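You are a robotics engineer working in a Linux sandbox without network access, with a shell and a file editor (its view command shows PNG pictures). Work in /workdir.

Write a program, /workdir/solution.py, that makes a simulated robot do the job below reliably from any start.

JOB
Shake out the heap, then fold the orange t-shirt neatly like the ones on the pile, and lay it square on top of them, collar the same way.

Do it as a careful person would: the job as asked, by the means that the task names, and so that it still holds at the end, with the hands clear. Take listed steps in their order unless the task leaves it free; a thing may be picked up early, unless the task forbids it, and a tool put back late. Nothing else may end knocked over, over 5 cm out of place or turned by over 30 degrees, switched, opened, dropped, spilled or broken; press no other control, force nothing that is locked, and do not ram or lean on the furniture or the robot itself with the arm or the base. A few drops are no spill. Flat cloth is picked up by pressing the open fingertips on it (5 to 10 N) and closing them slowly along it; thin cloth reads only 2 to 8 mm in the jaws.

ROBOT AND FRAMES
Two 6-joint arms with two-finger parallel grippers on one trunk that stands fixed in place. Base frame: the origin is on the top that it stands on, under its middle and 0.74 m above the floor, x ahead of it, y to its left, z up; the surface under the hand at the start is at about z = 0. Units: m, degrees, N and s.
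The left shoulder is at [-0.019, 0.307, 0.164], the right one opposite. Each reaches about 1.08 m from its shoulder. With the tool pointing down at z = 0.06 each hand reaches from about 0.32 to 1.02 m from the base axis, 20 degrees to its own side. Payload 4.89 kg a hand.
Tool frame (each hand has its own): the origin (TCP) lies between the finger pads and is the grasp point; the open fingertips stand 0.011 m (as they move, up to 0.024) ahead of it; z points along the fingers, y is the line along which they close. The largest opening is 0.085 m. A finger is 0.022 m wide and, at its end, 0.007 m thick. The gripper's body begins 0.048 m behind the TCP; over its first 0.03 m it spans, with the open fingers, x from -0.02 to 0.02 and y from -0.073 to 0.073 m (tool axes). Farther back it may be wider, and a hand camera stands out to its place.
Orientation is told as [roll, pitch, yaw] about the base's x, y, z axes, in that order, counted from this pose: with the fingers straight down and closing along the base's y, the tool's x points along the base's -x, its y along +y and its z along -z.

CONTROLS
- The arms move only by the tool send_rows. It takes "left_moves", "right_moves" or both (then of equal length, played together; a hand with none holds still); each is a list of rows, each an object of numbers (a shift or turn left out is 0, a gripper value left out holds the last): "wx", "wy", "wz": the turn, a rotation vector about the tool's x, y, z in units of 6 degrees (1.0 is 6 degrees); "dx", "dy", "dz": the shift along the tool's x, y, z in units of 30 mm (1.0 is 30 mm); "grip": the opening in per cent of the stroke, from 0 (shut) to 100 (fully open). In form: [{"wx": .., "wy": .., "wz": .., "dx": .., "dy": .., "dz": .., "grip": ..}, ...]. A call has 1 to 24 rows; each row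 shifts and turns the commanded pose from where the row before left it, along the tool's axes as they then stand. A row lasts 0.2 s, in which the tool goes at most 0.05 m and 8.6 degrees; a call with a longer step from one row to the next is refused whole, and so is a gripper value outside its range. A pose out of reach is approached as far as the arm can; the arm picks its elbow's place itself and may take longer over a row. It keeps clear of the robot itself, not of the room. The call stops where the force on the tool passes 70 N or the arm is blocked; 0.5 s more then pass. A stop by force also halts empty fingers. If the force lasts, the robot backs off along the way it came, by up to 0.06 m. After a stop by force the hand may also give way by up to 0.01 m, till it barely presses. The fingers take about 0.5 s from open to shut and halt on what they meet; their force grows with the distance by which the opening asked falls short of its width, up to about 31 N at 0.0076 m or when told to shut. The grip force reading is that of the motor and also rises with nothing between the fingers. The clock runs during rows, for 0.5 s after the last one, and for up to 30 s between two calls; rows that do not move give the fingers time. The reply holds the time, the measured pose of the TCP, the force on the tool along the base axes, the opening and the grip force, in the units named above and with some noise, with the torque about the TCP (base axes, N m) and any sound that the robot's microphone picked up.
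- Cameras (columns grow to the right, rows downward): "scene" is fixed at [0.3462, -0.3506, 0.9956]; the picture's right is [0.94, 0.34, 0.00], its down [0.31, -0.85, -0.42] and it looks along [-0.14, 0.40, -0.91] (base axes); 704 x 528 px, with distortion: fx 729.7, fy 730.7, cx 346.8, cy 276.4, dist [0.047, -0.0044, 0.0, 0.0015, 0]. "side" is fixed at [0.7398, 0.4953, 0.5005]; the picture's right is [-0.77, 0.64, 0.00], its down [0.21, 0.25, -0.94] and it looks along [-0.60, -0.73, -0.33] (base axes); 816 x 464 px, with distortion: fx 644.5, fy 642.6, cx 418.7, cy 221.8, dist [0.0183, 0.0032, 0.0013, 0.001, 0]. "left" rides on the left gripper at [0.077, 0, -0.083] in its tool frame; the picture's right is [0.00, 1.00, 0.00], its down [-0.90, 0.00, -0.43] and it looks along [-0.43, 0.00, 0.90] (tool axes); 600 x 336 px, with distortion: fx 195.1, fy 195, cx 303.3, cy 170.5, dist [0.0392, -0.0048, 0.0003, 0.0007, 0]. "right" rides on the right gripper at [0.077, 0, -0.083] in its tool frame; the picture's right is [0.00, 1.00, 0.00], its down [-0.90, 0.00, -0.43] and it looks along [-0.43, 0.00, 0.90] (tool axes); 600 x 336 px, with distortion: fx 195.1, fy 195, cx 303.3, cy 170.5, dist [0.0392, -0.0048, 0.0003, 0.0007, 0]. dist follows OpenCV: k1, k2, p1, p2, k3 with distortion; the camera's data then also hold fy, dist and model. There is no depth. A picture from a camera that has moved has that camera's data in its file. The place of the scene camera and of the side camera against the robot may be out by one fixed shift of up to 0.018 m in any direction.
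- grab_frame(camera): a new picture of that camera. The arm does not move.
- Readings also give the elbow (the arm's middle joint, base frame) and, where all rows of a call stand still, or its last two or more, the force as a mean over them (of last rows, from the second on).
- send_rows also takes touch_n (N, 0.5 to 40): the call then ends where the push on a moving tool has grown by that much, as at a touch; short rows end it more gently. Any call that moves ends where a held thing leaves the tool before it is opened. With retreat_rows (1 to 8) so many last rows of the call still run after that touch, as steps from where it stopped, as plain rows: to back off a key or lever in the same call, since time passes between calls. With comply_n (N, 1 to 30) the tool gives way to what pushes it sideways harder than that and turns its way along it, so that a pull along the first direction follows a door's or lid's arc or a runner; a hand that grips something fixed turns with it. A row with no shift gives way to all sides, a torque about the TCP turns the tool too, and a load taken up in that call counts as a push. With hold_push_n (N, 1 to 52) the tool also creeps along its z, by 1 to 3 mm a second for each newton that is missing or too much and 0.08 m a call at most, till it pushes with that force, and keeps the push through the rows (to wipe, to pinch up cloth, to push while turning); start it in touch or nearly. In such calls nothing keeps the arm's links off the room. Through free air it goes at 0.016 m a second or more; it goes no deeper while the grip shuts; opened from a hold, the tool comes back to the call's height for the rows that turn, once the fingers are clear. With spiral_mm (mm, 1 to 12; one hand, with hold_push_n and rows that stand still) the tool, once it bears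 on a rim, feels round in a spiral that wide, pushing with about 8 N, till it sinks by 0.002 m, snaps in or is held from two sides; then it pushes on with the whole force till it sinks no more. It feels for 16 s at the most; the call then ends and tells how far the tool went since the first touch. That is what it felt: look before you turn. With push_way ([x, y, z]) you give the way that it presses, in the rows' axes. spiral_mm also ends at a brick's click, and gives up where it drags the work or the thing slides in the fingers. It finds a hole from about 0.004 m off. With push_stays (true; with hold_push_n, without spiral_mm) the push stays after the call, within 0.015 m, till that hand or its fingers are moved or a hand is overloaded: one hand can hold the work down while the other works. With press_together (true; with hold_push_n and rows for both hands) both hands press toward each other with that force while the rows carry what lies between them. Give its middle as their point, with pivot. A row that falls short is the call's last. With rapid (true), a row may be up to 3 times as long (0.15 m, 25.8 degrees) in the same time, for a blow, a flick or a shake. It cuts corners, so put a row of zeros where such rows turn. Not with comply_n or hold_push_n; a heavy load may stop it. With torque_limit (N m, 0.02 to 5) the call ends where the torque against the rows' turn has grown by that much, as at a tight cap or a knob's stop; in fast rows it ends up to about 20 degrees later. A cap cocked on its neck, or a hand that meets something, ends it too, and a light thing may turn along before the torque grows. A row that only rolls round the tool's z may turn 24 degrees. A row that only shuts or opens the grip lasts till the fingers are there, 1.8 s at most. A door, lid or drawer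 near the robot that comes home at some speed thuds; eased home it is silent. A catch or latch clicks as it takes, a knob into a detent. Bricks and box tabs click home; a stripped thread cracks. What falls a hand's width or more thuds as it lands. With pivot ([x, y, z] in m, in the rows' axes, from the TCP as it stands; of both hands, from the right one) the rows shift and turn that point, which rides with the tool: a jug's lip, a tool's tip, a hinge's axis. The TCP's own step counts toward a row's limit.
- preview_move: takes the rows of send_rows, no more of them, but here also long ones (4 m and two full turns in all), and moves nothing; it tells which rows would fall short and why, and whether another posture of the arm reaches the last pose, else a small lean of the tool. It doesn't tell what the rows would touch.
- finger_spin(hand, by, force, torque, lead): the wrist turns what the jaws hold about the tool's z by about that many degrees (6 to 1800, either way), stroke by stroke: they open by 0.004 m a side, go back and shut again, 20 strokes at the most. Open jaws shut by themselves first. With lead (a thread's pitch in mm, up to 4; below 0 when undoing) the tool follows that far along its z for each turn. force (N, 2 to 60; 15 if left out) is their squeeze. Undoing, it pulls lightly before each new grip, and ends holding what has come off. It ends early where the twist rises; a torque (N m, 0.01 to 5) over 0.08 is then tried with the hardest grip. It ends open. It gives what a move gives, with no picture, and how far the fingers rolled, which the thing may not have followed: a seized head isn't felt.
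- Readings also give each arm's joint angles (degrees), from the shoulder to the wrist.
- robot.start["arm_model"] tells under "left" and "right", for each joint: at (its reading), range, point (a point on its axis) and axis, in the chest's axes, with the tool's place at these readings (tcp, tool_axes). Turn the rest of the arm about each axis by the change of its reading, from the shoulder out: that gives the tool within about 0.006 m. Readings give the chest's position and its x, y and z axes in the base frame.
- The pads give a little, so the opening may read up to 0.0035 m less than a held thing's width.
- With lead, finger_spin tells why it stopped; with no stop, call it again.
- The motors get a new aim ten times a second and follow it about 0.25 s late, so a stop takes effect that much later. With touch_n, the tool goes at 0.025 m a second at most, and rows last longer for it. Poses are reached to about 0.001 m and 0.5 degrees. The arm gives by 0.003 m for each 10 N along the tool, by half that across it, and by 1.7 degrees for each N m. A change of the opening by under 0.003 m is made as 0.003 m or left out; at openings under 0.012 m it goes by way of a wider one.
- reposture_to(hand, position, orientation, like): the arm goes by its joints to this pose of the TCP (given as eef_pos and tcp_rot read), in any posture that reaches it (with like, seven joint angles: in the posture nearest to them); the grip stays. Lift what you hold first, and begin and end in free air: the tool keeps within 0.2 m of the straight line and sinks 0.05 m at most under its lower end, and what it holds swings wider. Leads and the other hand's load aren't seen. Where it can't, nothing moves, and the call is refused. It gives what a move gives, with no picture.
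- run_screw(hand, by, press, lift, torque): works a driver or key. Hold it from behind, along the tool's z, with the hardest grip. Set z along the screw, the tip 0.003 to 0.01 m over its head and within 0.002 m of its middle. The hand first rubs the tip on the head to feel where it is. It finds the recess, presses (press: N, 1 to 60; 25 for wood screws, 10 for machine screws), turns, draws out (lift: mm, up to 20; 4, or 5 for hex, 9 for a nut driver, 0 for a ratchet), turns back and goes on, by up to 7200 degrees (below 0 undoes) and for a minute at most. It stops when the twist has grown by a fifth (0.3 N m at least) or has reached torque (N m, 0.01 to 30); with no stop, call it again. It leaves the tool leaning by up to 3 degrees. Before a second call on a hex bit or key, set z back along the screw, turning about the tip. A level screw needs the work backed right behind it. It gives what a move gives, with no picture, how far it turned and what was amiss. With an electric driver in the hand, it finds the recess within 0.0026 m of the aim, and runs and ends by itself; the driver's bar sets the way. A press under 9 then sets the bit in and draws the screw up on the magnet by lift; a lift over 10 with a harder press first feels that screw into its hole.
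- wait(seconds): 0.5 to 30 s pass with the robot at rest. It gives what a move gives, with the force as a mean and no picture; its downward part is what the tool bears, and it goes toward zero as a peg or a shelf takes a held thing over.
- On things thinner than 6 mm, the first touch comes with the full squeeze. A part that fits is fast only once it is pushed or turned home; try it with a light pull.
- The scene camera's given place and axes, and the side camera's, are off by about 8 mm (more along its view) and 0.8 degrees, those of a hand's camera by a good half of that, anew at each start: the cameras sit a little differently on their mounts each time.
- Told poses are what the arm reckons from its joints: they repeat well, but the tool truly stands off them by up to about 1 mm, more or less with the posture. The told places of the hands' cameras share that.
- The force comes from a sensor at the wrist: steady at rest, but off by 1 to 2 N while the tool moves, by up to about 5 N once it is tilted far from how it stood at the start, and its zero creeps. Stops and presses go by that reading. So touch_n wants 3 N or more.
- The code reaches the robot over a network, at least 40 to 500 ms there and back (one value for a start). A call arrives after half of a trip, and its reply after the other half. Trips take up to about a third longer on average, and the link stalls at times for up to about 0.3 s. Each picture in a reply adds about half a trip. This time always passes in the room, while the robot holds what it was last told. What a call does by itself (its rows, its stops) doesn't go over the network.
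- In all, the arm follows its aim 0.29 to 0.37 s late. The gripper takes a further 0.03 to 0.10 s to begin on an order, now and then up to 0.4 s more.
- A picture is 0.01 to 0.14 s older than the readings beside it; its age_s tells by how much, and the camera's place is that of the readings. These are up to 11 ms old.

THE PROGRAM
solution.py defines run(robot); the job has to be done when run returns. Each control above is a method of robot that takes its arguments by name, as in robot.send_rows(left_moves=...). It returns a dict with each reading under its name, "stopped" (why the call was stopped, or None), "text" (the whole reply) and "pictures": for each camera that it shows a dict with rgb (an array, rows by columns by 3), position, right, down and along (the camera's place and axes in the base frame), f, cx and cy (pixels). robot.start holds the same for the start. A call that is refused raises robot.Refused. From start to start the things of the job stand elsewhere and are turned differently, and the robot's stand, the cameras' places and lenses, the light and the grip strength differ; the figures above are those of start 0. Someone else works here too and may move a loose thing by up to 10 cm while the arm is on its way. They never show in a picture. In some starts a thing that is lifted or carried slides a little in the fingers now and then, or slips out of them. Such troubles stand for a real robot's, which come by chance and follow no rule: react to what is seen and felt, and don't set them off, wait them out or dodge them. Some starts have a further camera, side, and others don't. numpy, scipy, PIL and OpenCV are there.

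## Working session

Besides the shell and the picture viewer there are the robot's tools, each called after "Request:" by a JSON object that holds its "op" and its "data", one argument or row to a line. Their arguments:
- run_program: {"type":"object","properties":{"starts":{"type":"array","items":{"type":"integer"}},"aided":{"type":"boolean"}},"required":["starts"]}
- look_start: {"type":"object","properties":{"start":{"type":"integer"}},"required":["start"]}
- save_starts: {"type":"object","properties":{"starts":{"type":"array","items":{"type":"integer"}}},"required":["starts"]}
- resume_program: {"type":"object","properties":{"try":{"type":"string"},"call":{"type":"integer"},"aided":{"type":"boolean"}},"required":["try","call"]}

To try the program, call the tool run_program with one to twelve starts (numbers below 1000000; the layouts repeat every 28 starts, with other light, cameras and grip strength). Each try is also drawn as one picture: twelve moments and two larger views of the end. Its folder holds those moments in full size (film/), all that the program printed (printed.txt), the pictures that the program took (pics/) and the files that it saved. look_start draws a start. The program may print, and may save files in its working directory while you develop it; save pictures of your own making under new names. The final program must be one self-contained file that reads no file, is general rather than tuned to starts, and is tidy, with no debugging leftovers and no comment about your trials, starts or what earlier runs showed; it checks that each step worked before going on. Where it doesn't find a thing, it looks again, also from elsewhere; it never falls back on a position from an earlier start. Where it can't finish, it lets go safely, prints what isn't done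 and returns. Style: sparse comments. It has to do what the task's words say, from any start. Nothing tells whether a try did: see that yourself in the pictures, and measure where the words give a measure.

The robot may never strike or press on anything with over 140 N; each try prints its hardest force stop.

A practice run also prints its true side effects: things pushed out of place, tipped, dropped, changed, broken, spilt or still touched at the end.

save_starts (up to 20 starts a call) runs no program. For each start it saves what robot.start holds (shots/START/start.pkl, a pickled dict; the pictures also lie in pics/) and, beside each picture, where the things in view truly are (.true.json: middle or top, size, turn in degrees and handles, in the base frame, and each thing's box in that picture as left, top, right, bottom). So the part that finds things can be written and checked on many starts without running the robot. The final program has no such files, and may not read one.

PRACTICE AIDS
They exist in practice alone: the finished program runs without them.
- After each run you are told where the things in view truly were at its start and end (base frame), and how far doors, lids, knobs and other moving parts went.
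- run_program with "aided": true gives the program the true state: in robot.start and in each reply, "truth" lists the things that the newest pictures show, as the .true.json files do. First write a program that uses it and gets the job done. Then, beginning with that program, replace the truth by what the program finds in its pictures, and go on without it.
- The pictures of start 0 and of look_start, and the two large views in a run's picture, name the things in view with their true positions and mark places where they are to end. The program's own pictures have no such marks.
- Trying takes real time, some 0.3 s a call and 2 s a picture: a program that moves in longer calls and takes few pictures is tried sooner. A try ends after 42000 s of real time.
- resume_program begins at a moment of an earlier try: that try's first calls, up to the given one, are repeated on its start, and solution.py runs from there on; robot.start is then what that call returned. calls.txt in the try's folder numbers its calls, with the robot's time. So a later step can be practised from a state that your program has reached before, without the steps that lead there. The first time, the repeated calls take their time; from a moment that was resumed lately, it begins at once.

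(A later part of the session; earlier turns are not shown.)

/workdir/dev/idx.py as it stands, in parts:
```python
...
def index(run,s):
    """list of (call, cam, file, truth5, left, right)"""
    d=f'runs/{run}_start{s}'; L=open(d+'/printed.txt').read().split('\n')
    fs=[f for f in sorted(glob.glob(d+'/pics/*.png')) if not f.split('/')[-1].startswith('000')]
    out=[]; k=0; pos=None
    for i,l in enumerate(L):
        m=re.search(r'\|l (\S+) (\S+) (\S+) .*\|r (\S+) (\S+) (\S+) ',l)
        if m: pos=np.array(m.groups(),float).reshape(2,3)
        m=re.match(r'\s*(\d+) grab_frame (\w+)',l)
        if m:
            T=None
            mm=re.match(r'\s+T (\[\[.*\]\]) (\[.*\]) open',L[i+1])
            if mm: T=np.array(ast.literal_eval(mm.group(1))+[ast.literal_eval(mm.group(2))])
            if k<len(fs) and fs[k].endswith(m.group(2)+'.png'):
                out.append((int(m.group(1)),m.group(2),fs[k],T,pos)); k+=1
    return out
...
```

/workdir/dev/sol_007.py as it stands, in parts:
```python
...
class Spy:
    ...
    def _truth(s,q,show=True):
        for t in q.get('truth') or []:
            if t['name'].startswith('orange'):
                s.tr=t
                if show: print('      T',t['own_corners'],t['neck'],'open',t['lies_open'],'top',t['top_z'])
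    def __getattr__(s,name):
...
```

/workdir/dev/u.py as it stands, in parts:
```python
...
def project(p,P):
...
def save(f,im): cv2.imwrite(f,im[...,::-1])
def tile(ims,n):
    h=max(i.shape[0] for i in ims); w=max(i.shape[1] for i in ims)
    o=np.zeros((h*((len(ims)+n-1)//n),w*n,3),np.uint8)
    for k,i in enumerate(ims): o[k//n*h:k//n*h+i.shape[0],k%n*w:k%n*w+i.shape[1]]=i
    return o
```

View /workdir/v/a.jpg

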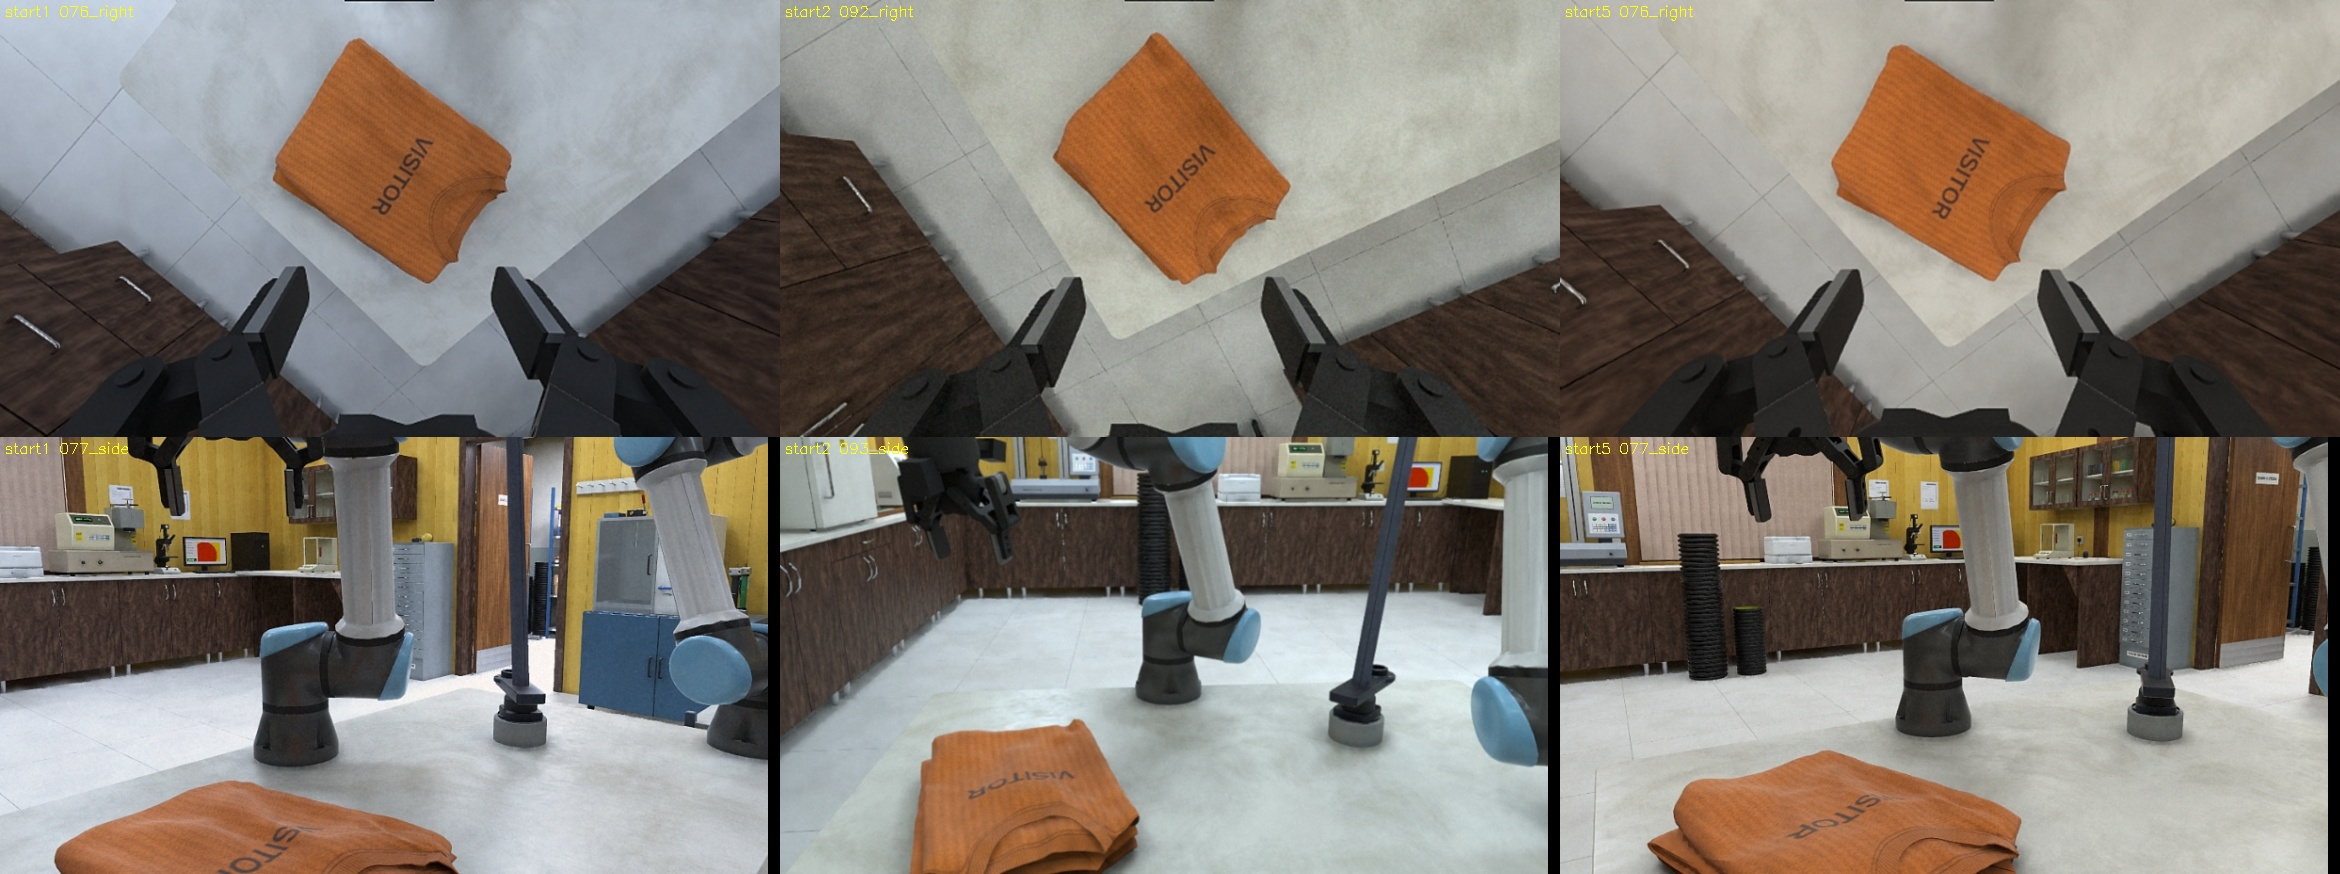

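```bash
cd /workdir
cat > dev/fin.py <<'EOF'
import sys,pickle,re,ast
from u import *
# fin.py run starts : final top view in the pile's true frame, with the pile's box and +-2.5cm
run=sys.argv[1]; ims=[]
for s in sys.argv[2].split(','):
    d=f'runs/{run}_start{s}'; M=pickle.load(open(d+'/meta.pkl','rb'))
    m=M['meta'][-1]; f=sorted(glob.glob(d+f'/pics/*_{m["cam"]}.png'))[-1]; pic=dict(m,rgb=cv2.imread(f)[...,::-1].copy())
    tp=[t for t in (M['end'] or []) if t['name'][0]=='f']; sh=[t for t in (M['end'] or []) if t['name'][0]=='o']
    if tp: t=max(tp,key=lambda t:t['centre'][2]); c=np.array(t['centre']); ang=np.radians(t['yaw']+90)
    else: c=M['pile'][0]; ang=np.radians(M['pile'][1])
    A=np.array([np.cos(ang),np.sin(ang),0]); B=np.array([-A[1],A[0],0]); r=.001; n=240
    a,b=np.meshgrid(np.arange(n,-n,-1)*r,np.arange(n,-n,-1)*r,indexing='ij')
    Pt=c*[1,1,0]+a[...,None]*A+b[...,None]*B+[0,0,.055]; u,v=project(pic,Pt); im=cv2.remap(pic['rgb'],u.astype('f4'),v.astype('f4'),cv2.INTER_CUBIC)
    for g,col in((0,(0,255,0)),(25,(0,0,255)),(-25,(0,0,255))): cv2.rectangle(im,(n-143-g,n-186-g),(n+143+g,n+186+g),col,1)
    txt=s
    if sh:
        t=sh[0]; loc=lambda p:((np.array(p)-c)@A,(np.array(p)-c)@B)
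        C=np.array([loc(p) for p in t['corners']]); print(s,'corners',np.round(C,3).tolist(),'neck',np.round(loc(t['neck']),3),'top',t['top_z'],'open',t['lies_open'],'own',np.round([loc(p) for p in t['own_corners']],3).tolist(),'pile est',np.round(loc(M['pile'][0]),3),round(M['pile'][1]-np.degrees(ang),1),np.round(M['pile'][2],3),round(M['pile'][3],3))
        for p in list(C)+[loc(t['neck'])]: cv2.circle(im,(int(n-p[1]/r),int(n-p[0]/r)),3,(255,0,255),-1)
        for p in t['own_corners']: p=loc(p); cv2.circle(im,(int(n-p[1]/r),int(n-p[0]/r)),3,(255,255,255),1)
    cv2.putText(im,txt,(5,20),0,.7,(255,0,0),2); ims.append(im)
save('v/fin.jpg',tile(ims,4))
EOF
python3 dev/fin.py 007 1,2,5; grep -h -E '^(edge|flat|half|turn|layout)' runs/007_start*/log.txt | sed 's/np.float64//g' | cut -c1-330; cut -c1-200 runs/007_start1/log.txt | tail -62
```

```text
1 corners [[-0.166, 0.135], [-0.174, -0.098], [0.159, -0.129], [0.156, 0.128]] neck [0.163 0.011] top 0.075 open 0.27 own [[0.133, 0.03], [0.127, -0.02], [0.064, 0.064], [0.018, -0.058]] pile est [-0.002 -0.002] -0.3 [0.352 0.274] 0.03
2 corners [[-0.184, 0.122], [-0.158, -0.117], [0.158, -0.121], [0.142, 0.138]] neck [0.161 0.015] top 0.085 open 0.27 own [[0.132, 0.033], [0.126, -0.01], [0.035, 0.087], [0.034, -0.028]] pile est [-0.003 -0.   ] 0.2 [0.344 0.268] 0.038
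5 corners [[-0.181, 0.122], [-0.17, -0.105], [0.156, -0.134], [0.142, 0.143]] neck [ 0.163 -0.003] top 0.082 open 0.27 own [[0.121, 0.024], [0.119, -0.038], [0.037, 0.059], [0.05, -0.062]] pile est [-0.003 -0.001] 0.3 [0.349 0.272] 0.03
layout 1 {}
edge 45.0 0.447 top 0.030000000000000027 bias [-0.00337131 -0.00122769 -0.00088757] pile [ 0.5469013  -0.40822454  0.        ] 55.637543885253706 [0.35219658 0.27435017] mark ((0.007105986013672867), (0.005950578861025011)) [{'name': 'folded orange t-shirt', 'centre': [0.548, -0.406, 0.029], 'size': [0.286, 0.372, 0.02], 'yaw': 
flat 0.21 [ 0.333 -0.009  0.   ] 45.0 ((0.235), (0.0)) ((0.23099999999999998), (0.0))
half 0.21 [0.327 0.051 0.   ] 110.0 ((0.18487368421052633), (-0.020526315789473684))
turn {'left': (0.0), 'right': (0.0)}
layout 12 {'over': 0.015, 'bow': 0}
edge 45.0 0.444 top 0.03857058471547842 bias [-0.00280009 -0.00132822 -0.00074769] pile [ 0.54720854 -0.37370968  0.        ] 67.30764922088852 [0.34572146 0.2694272 ] mark ((0.006646640568246776), (0.004089251729983546)) [{'name': 'folded orange t-shirt', 'centre': [0.548, -0.371, 0.029], 'size': [0.286, 0.372, 0.02], 'yaw': -2
layout 13 {'jaw': 0.03, 'push': 10, 'drop': -0.08}
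edge 45.0 0.45 top 0.03843397522413983 bias [-0.0019345  -0.00101722 -0.00052377] pile [ 0.55742232 -0.30049668  0.        ] 53.20334950196761 [0.34221091 0.26589349] mark ((0.00795064299196867), (0.005225701018776459)) [{'name': 'folded orange t-shirt', 'centre': [0.559, -0.296, 0.029], 'size': [0.286, 0.372, 0.02], 'yaw': -36.
flat 0.2 [0.288 0.012 0.   ] 47.0 ((0.2320833333333333), (-0.041666666666666664)) ((0.22673660714285712), (0.033482142857142856))
half 0.19 [0.315 0.06  0.   ] 112.0 ((0.18214285714285713), (-0.0380952380952381))
turn {'left': (0.0), 'right': (0.0)}
layout 14 {'bow': 0.03, 'shake': 2}
edge 45.5 0.447 top 0.030000000000000027 bias [ 0.00367537 -0.00211753  0.00098321] pile [ 0.57398515 -0.34770913  0.        ] 54.61157311916807 [0.35203917 0.27430053] mark ((0.008266902035362752), (0.0034010080483959128)) [{'name': 'folded orange t-shirt', 'centre': [0.576, -0.345, 0.029], 'size': [0.286, 0.372, 0.02], 'yaw': 
layout 17 {'collar': 0.3, 'fold': 0.18}
edge 45.5 0.444 top 0.038598313813484 bias [0.00210431 0.0044679  0.00056583] pile [ 0.55318313 -0.35782563  0.        ] 63.913876512240165 [0.34328345 0.2670362 ] mark ((0.008304481484513952), (0.0053831524202652406)) [{'name': 'folded orange t-shirt', 'centre': [0.555, -0.355, 0.029], 'size': [0.286, 0.372, 0.02], 'yaw': -26.0
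layout 2 {'drop': -0.08, 'collar': 0.3}
edge 45.0 0.495 top 0.03821915466640963 bias [0.00359081 0.00345114 0.00096928] pile [ 0.58784632 -0.25105798  0.        ] 60.06624982522055 [0.34389678 0.26768303] mark ((0.007059756929033489), (0.0038877446266374987)) [{'name': 'folded orange t-shirt', 'centre': [0.589, -0.248, 0.029], 'size': [0.286, 0.372, 0.02], 'yaw': -30.
flat 0.21 [0.306 0.063 0.   ] 49.0 ((0.23260937499999995), (-0.054687499999999785)) ((0.23147395833333334), (0.08072916666666666))
half 0.2 [0.312 0.108 0.   ] 112.0 ((0.184875), (-0.0375))
turn {'left': (0.0), 'right': (0.0)}
layout 21 {'low': 0.025, 'hang': 0.25}
edge 45.0 0.45 top 0.0384269602625083 bias [-0.00448008 -0.00491305 -0.00121742] pile [ 0.55763231 -0.31837086  0.        ] 55.631317598489744 [0.34734375 0.27026259] mark ((0.007942478895305206), (0.0049864973635040406)) [{'name': 'folded orange t-shirt', 'centre': [0.559, -0.315, 0.029], 'size': [0.286, 0.372, 0.02], 'yaw': -3
flat 0.19 [0.327 0.039 0.   ] 45.0 ((0.24054166666666665), (-0.020833333333333332)) ((0.20134375), (0.078125))
layout 4 {}
layout 5 {'jaw': 0.04}
edge 45.0 0.444 top 0.02999999999999986 bias [4.62567889e-05 1.15961442e-03 1.24344059e-05] pile [ 0.59133966 -0.36149148  0.        ] 67.17706702595899 [0.34937539 0.27230068] mark ((0.006773208089095052), (0.00321889924855772)) [{'name': 'folded orange t-shirt', 'centre': [0.593, -0.359, 0.029], 'size': [0.286, 0.372, 0.02], '
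flat 0.21 [0.3   0.003 0.   ] 45.0 ((0.23299999999999998), (0.0)) ((0.24387499999999998), (-0.0625))
half 0.19 [0.327 0.042 0.   ] 112.0 ((0.19466666666666668), (-0.03333333333333333))
turn {'left': (0.0), 'right': (0.0)}
layout 6 {'jaw': 0.07, 'push': 10}
edge 44.5 0.456 top 0.03836634916761672 bias [0.00215173 0.00245823 0.00055853] pile [ 0.5467019  -0.30739234  0.        ] 34.47438416529923 [0.34729232 0.27079779] mark ((0.0077769614500846265), (0.007266424335998298)) [{'name': 'folded orange t-shirt', 'centre': [0.549, -0.305, 0.029], 'size': [0.286, 0.372, 0.02], 'yaw': -55.
layout 7 {'near': 0.14, 'shake': 0}
edge 45.5 0.456 top 0.030000000000000027 bias [0.00682057 0.0082159  0.00179092] pile [ 0.60882789 -0.35245937  0.        ] 46.433372921251305 [0.34922285 0.27187412] mark ((0.007697202194036993), (0.00708386788334933)) [{'name': 'folded orange t-shirt', 'centre': [0.61, -0.35, 0.029], 'size': [0.286, 0.372, 0.02], 'yaw': -43.0,
flat 0.2 [0.372 0.024 0.   ] 45.5 ((0.23975), (-0.041666666666666664)) ((0.25114583333333335), (-0.11458333333333334))
layout 9 {'collar': 0.245, 'rows': 8}
edge 45.0 0.444 top 0.029999999999999916 bias [-0.00334453  0.00375169 -0.0008899 ] pile [ 0.60040889 -0.3569321   0.        ] 40.927775804214036 [0.35327928 0.2754553 ] mark ((0.007809155846358939), (0.0050510660194187)) [{'name': 'folded orange t-shirt', 'centre': [0.601, -0.354, 0.029], 'size': [0.286, 0.372, 0.02], 'yaw': -4
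 14 send22 rapid t=37.5 r=384  |l 0.295 -0.026 0.827 F-2.7,-2.0,3.5 o6.8 |r 0.420 -0.500 0.380 F0.2,0.1,-0.1 o85.2
 15 send23 rapid t=43.3 r=486  |l 0.573 0.341 0.239 F0.2,-0.8,-0.3 o6.4 |r 0.280 -0.060 0.399 F0.6,-0.1,0.1 o85.2
 16 grab_frame right
      T [[0.288, -0.111, 0.007], [0.37, -0.008, 0.045], [0.559, 0.342, 0.233], [0.27, -0.145, 0.014]] [0.389, 0.201, 0.011] open 0.23 top 0.241
 17 send7 rapid t=46.6 r=547  |l 0.573 0.341 0.239 F0.5,-0.9,0.1 o6.4 |r 0.287 -0.146 0.025 F-0.2,0.3,0.7 o55.2
 18 send7 hold_ t=51.0 r=651  |l 0.573 0.341 0.239 F0.5,-0.9,-0.2 o6.4 |r 0.287 -0.146 0.027 F0.9,0.8,5.7 o4.0
== spread
 19 send14 rapid t=55.1 r=735  |l 0.354 0.279 0.619 F-0.4,-0.4,-0.8 o6.4 |r 0.357 -0.324 0.617 F-0.3,1.3,-0.4 o4.0
 20 send3 t=56.9 r=765  |l 0.354 0.296 0.619 F-0.4,-0.7,-0.2 o6.4 |r 0.357 -0.342 0.617 F-0.7,1.2,-0.5 o4.0
 21 send3 t=58.6 r=798  |l 0.354 0.314 0.619 F-0.9,-2.6,0.0 o6.4 |r 0.357 -0.359 0.617 F-1.1,2.3,-0.5 o4.0
 22 send12 rapid t=62.5 r=866  |l 0.355 0.293 0.619 F-0.6,-1.3,0.0 o6.4 |r 0.355 -0.340 0.619 F-0.5,0.6,-0.2 o4.0
 23 send13 t=66.4 r=933  |l 0.529 0.292 0.325 F-0.4,-1.1,-0.1 o6.4 |r 0.533 -0.338 0.325 F0.3,1.3,-0.7 o4.0
 24 grab_frame left
      T [[0.261, -0.225, 0.002], [0.28, 0.254, 0.002], [0.527, 0.306, 0.315], [0.531, -0.356, 0.311]] [0.513, -0.018, 0.147] open 0.44 top 0.327
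 25 grab_frame right
      T [[0.261, -0.225, 0.002], [0.28, 0.254, 0.002], [0.527, 0.306, 0.315], [0.531, -0.356, 0.311]] [0.51, -0.018, 0.147] open 0.44 top 0.327
 26 send11 t=71.7 r=1027  |l 0.448 0.106 0.101 F0.1,0.0,0.3 o60.0 |r 0.453 -0.151 0.100 F0.4,0.6,0.6 o59.6
== take_hem
 27 send13 rapid t=75.5 r=1073  |l 0.282 -0.072 0.399 F-0.2,0.5,-0.7 o85.2 |r 0.418 -0.501 0.379 F-0.2,0.9,-0.4 o59.6
 28 grab_frame left
      T [[0.261, -0.225, 0.002], [0.282, 0.255, 0.002], [0.351, 0.113, 0.005], [0.404, -0.105, 0.037]] [0.515, -0.015, 0.007] open 0.4 top 0.077
 29 send7 rapid t=78.9 r=1084  |l 0.296 0.229 0.026 F-0.1,-0.7,0.5 o55.2 |r 0.278 -0.197 0.025 F0.3,-0.1,0.9 o54.8
 30 send7 hold_ t=83.0 r=1157  |l 0.297 0.230 0.026 F-0.3,-1.6,5.6 o3.6 |r 0.280 -0.197 0.026 F0.5,0.9,7.1 o4.4
== lay_flat
 31 send12 rapid t=87.1 r=1225  |l 0.181 0.158 0.683 F-0.2,-1.3,0.3 o3.6 |r 0.450 -0.171 0.679 F-2.1,0.6,-1.1 o4.0
 32 send13 rapid t=90.9 r=1269  |l 0.170 0.145 0.748 F-0.1,-1.3,1.1 o3.6 |r 0.461 -0.165 0.746 F-2.1,-0.3,-0.6 o4.0
 33 send22 t=96.5 r=1328  |l 0.477 0.442 0.121 F0.9,-1.1,0.0 o3.6 |r 0.769 0.139 0.119 F-0.4,0.0,-0.3 o4.0
 34 send7 t=99.6 r=1357  |l 0.410 0.369 0.049 F0.4,-0.3,0.6 o50.0 |r 0.702 0.071 0.050 F-0.5,0.9,-0.5 o50.0
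 35 send11 rapid t=103.0 r=1366  |l 0.419 0.499 0.380 F0.2,-0.2,0.1 o50.0 |r 0.390 0.073 0.399 F1.2,0.3,0.1 o85.2
 36 grab_frame right
      T [[0.663, 0.014, -0.294], [0.325, 0.322, -0.295], [0.116, 0.17, 0.027], [0.483, -0.163, 0.029]] [0.266, -0.071, 0.002] open 0.51 top 0.035
flat 0.21 [ 0.333 -0.009  0.   ] 45.0 (np.float64(0.235), np.float64(0.0)) (np.float64(0.23099999999999998), np.float64(0.0))
== halve
 37 send7 rapid t=107.4 r=1373  |l 0.326 0.268 0.025 F0.4,-0.8,0.0 o55.2 |r 0.599 -0.009 0.024 F0.1,0.3,0.4 o55.2
 38 send7 hold_ t=116.2 r=1448  |l 0.326 0.268 0.026 F0.9,-0.1,8.0 o4.4 |r 0.599 -0.009 0.026 F-0.6,1.3,6.2 o4.4
 39 send8 rapid t=119.7 r=1482  |l 0.289 0.237 0.447 F0.0,-0.5,-0.5 o4.4 |r 0.560 -0.046 0.447 F-0.4,0.5,-0.4 o4.4
 40 send16 rapid t=124.0 r=1526  |l 0.463 0.264 0.408 F1.0,-0.3,-0.7 o4.0 |r 0.089 0.130 0.409 F-0.7,0.8,-1.3 o4.4
 41 send16 t=128.6 r=1576  |l 0.574 -0.059 0.032 F0.0,0.1,0.7 o40.4 |r 0.212 -0.188 0.031 F0.9,0.9,1.9 o40.4
 42 send18 rapid t=133.4 r=1593  |l 0.422 0.501 0.377 F0.3,-0.2,0.0 o40.0 |r 0.599 -0.407 0.400 F0.0,1.0,-0.1 o85.2
 43 grab_frame right
      T [[0.086, 0.085, 0.002], [0.47, 0.168, 0.001], [0.541, 0.121, -0.125], [0.114, -0.017, 0.034]] [0.272, 0.194, 0.005] open 0.46 top 0.034
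== read_half
 44 send6 rapid t=137.9 r=1598  |l 0.421 0.501 0.377 F-0.2,-0.2,0.8 o40.0 |r 0.331 0.056 0.398 F0.5,0.5,0.2 o85.2
 45 grab_frame right
      T [[0.086, 0.085, 0.002], [0.47, 0.168, 0.001], [0.541, 0.121, -0.125], [0.114, -0.017, 0.034]] [0.272, 0.194, 0.005] open 0.46 top 0.034
half 0.21 [0.327 0.051 0.   ] 110.0 (np.float64(0.18487368421052633), np.float64(-0.020526315789473684))
== stack
turn {'left': np.float64(0.0), 'right': np.float64(0.0)}
 46 send9 rapid t=142.6 r=1607  |l 0.170 0.087 0.026 F-0.4,-0.5,2.0 o55.2 |r 0.251 -0.149 0.025 F0.6,0.6,2.0 o55.2
 47 send7 hold_ t=151.0 r=1745  |l 0.171 0.087 0.029 F0.4,-0.1,6.7 o8.4 |r 0.250 -0.148 0.028 F-0.5,0.6,8.8 o6.4
 48 send14 rapid t=155.4 r=1801  |l 0.240 0.120 0.575 F-0.6,-1.7,0.6 o7.6 |r 0.323 -0.130 0.575 F-1.6,1.4,-1.7 o5.2
 49 send13 t=159.3 r=1842  |l 0.504 -0.263 0.573 F-2.5,-1.3,2.7 o7.2 |r 0.373 -0.480 0.581 F-0.4,1.0,-0.4 o4.8
 50 send12 t=163.8 r=1888  |l 0.702 -0.395 0.301 F-3.4,-1.7,3.4 o7.2 |r 0.572 -0.617 0.313 F-0.7,1.3,-0.1 o4.8
 51 send16 t=168.2 r=1941  |l 0.498 -0.263 0.071 F5.2,-4.1,13.1 o8.0 |r 0.358 -0.470 0.071 F7.6,-3.0,17.6 o6.0
 52 send3 t=170.7 r=1980  |l 0.495 -0.262 0.064 F3.8,-4.2,12.9 o44.8 |r 0.353 -0.466 0.060 F3.8,-1.5,7.6 o44.8
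 53 send17 rapid t=175.4 r=2004  |l 0.423 0.497 0.385 F-0.2,-0.4,0.5 o40.4 |r 0.601 -0.407 0.395 F0.3,1.2,-0.4 o85.2
 54 grab_frame right
      T [[0.597, -0.279, 0.048], [0.634, -0.312, 0.04], [0.53, -0.317, 0.04], [0.605, -0.424, 0.048]] [0.629, -0.265, 0.043] open 0.27 top 0.075
 55 grab_frame side
 56 grab_frame scene
      T [[0.597, -0.279, 0.048], [0.634, -0.312, 0.04], [0.53, -0.317, 0.04], [0.605, -0.424, 0.048]] [0.629, -0.265, 0.043] open 0.27 top 0.075
END [{'name': 'orange t-shirt', 'centre': [0.537, -0.411, 0.052], 'corners': [[0.342, -0.468, 0.051], [0.531, -0.605, 0.061], [0.743, -0.346, 0.055], [0.528, -0.205, 0.041]], 'top_z': 0.075, 'own_corn
```

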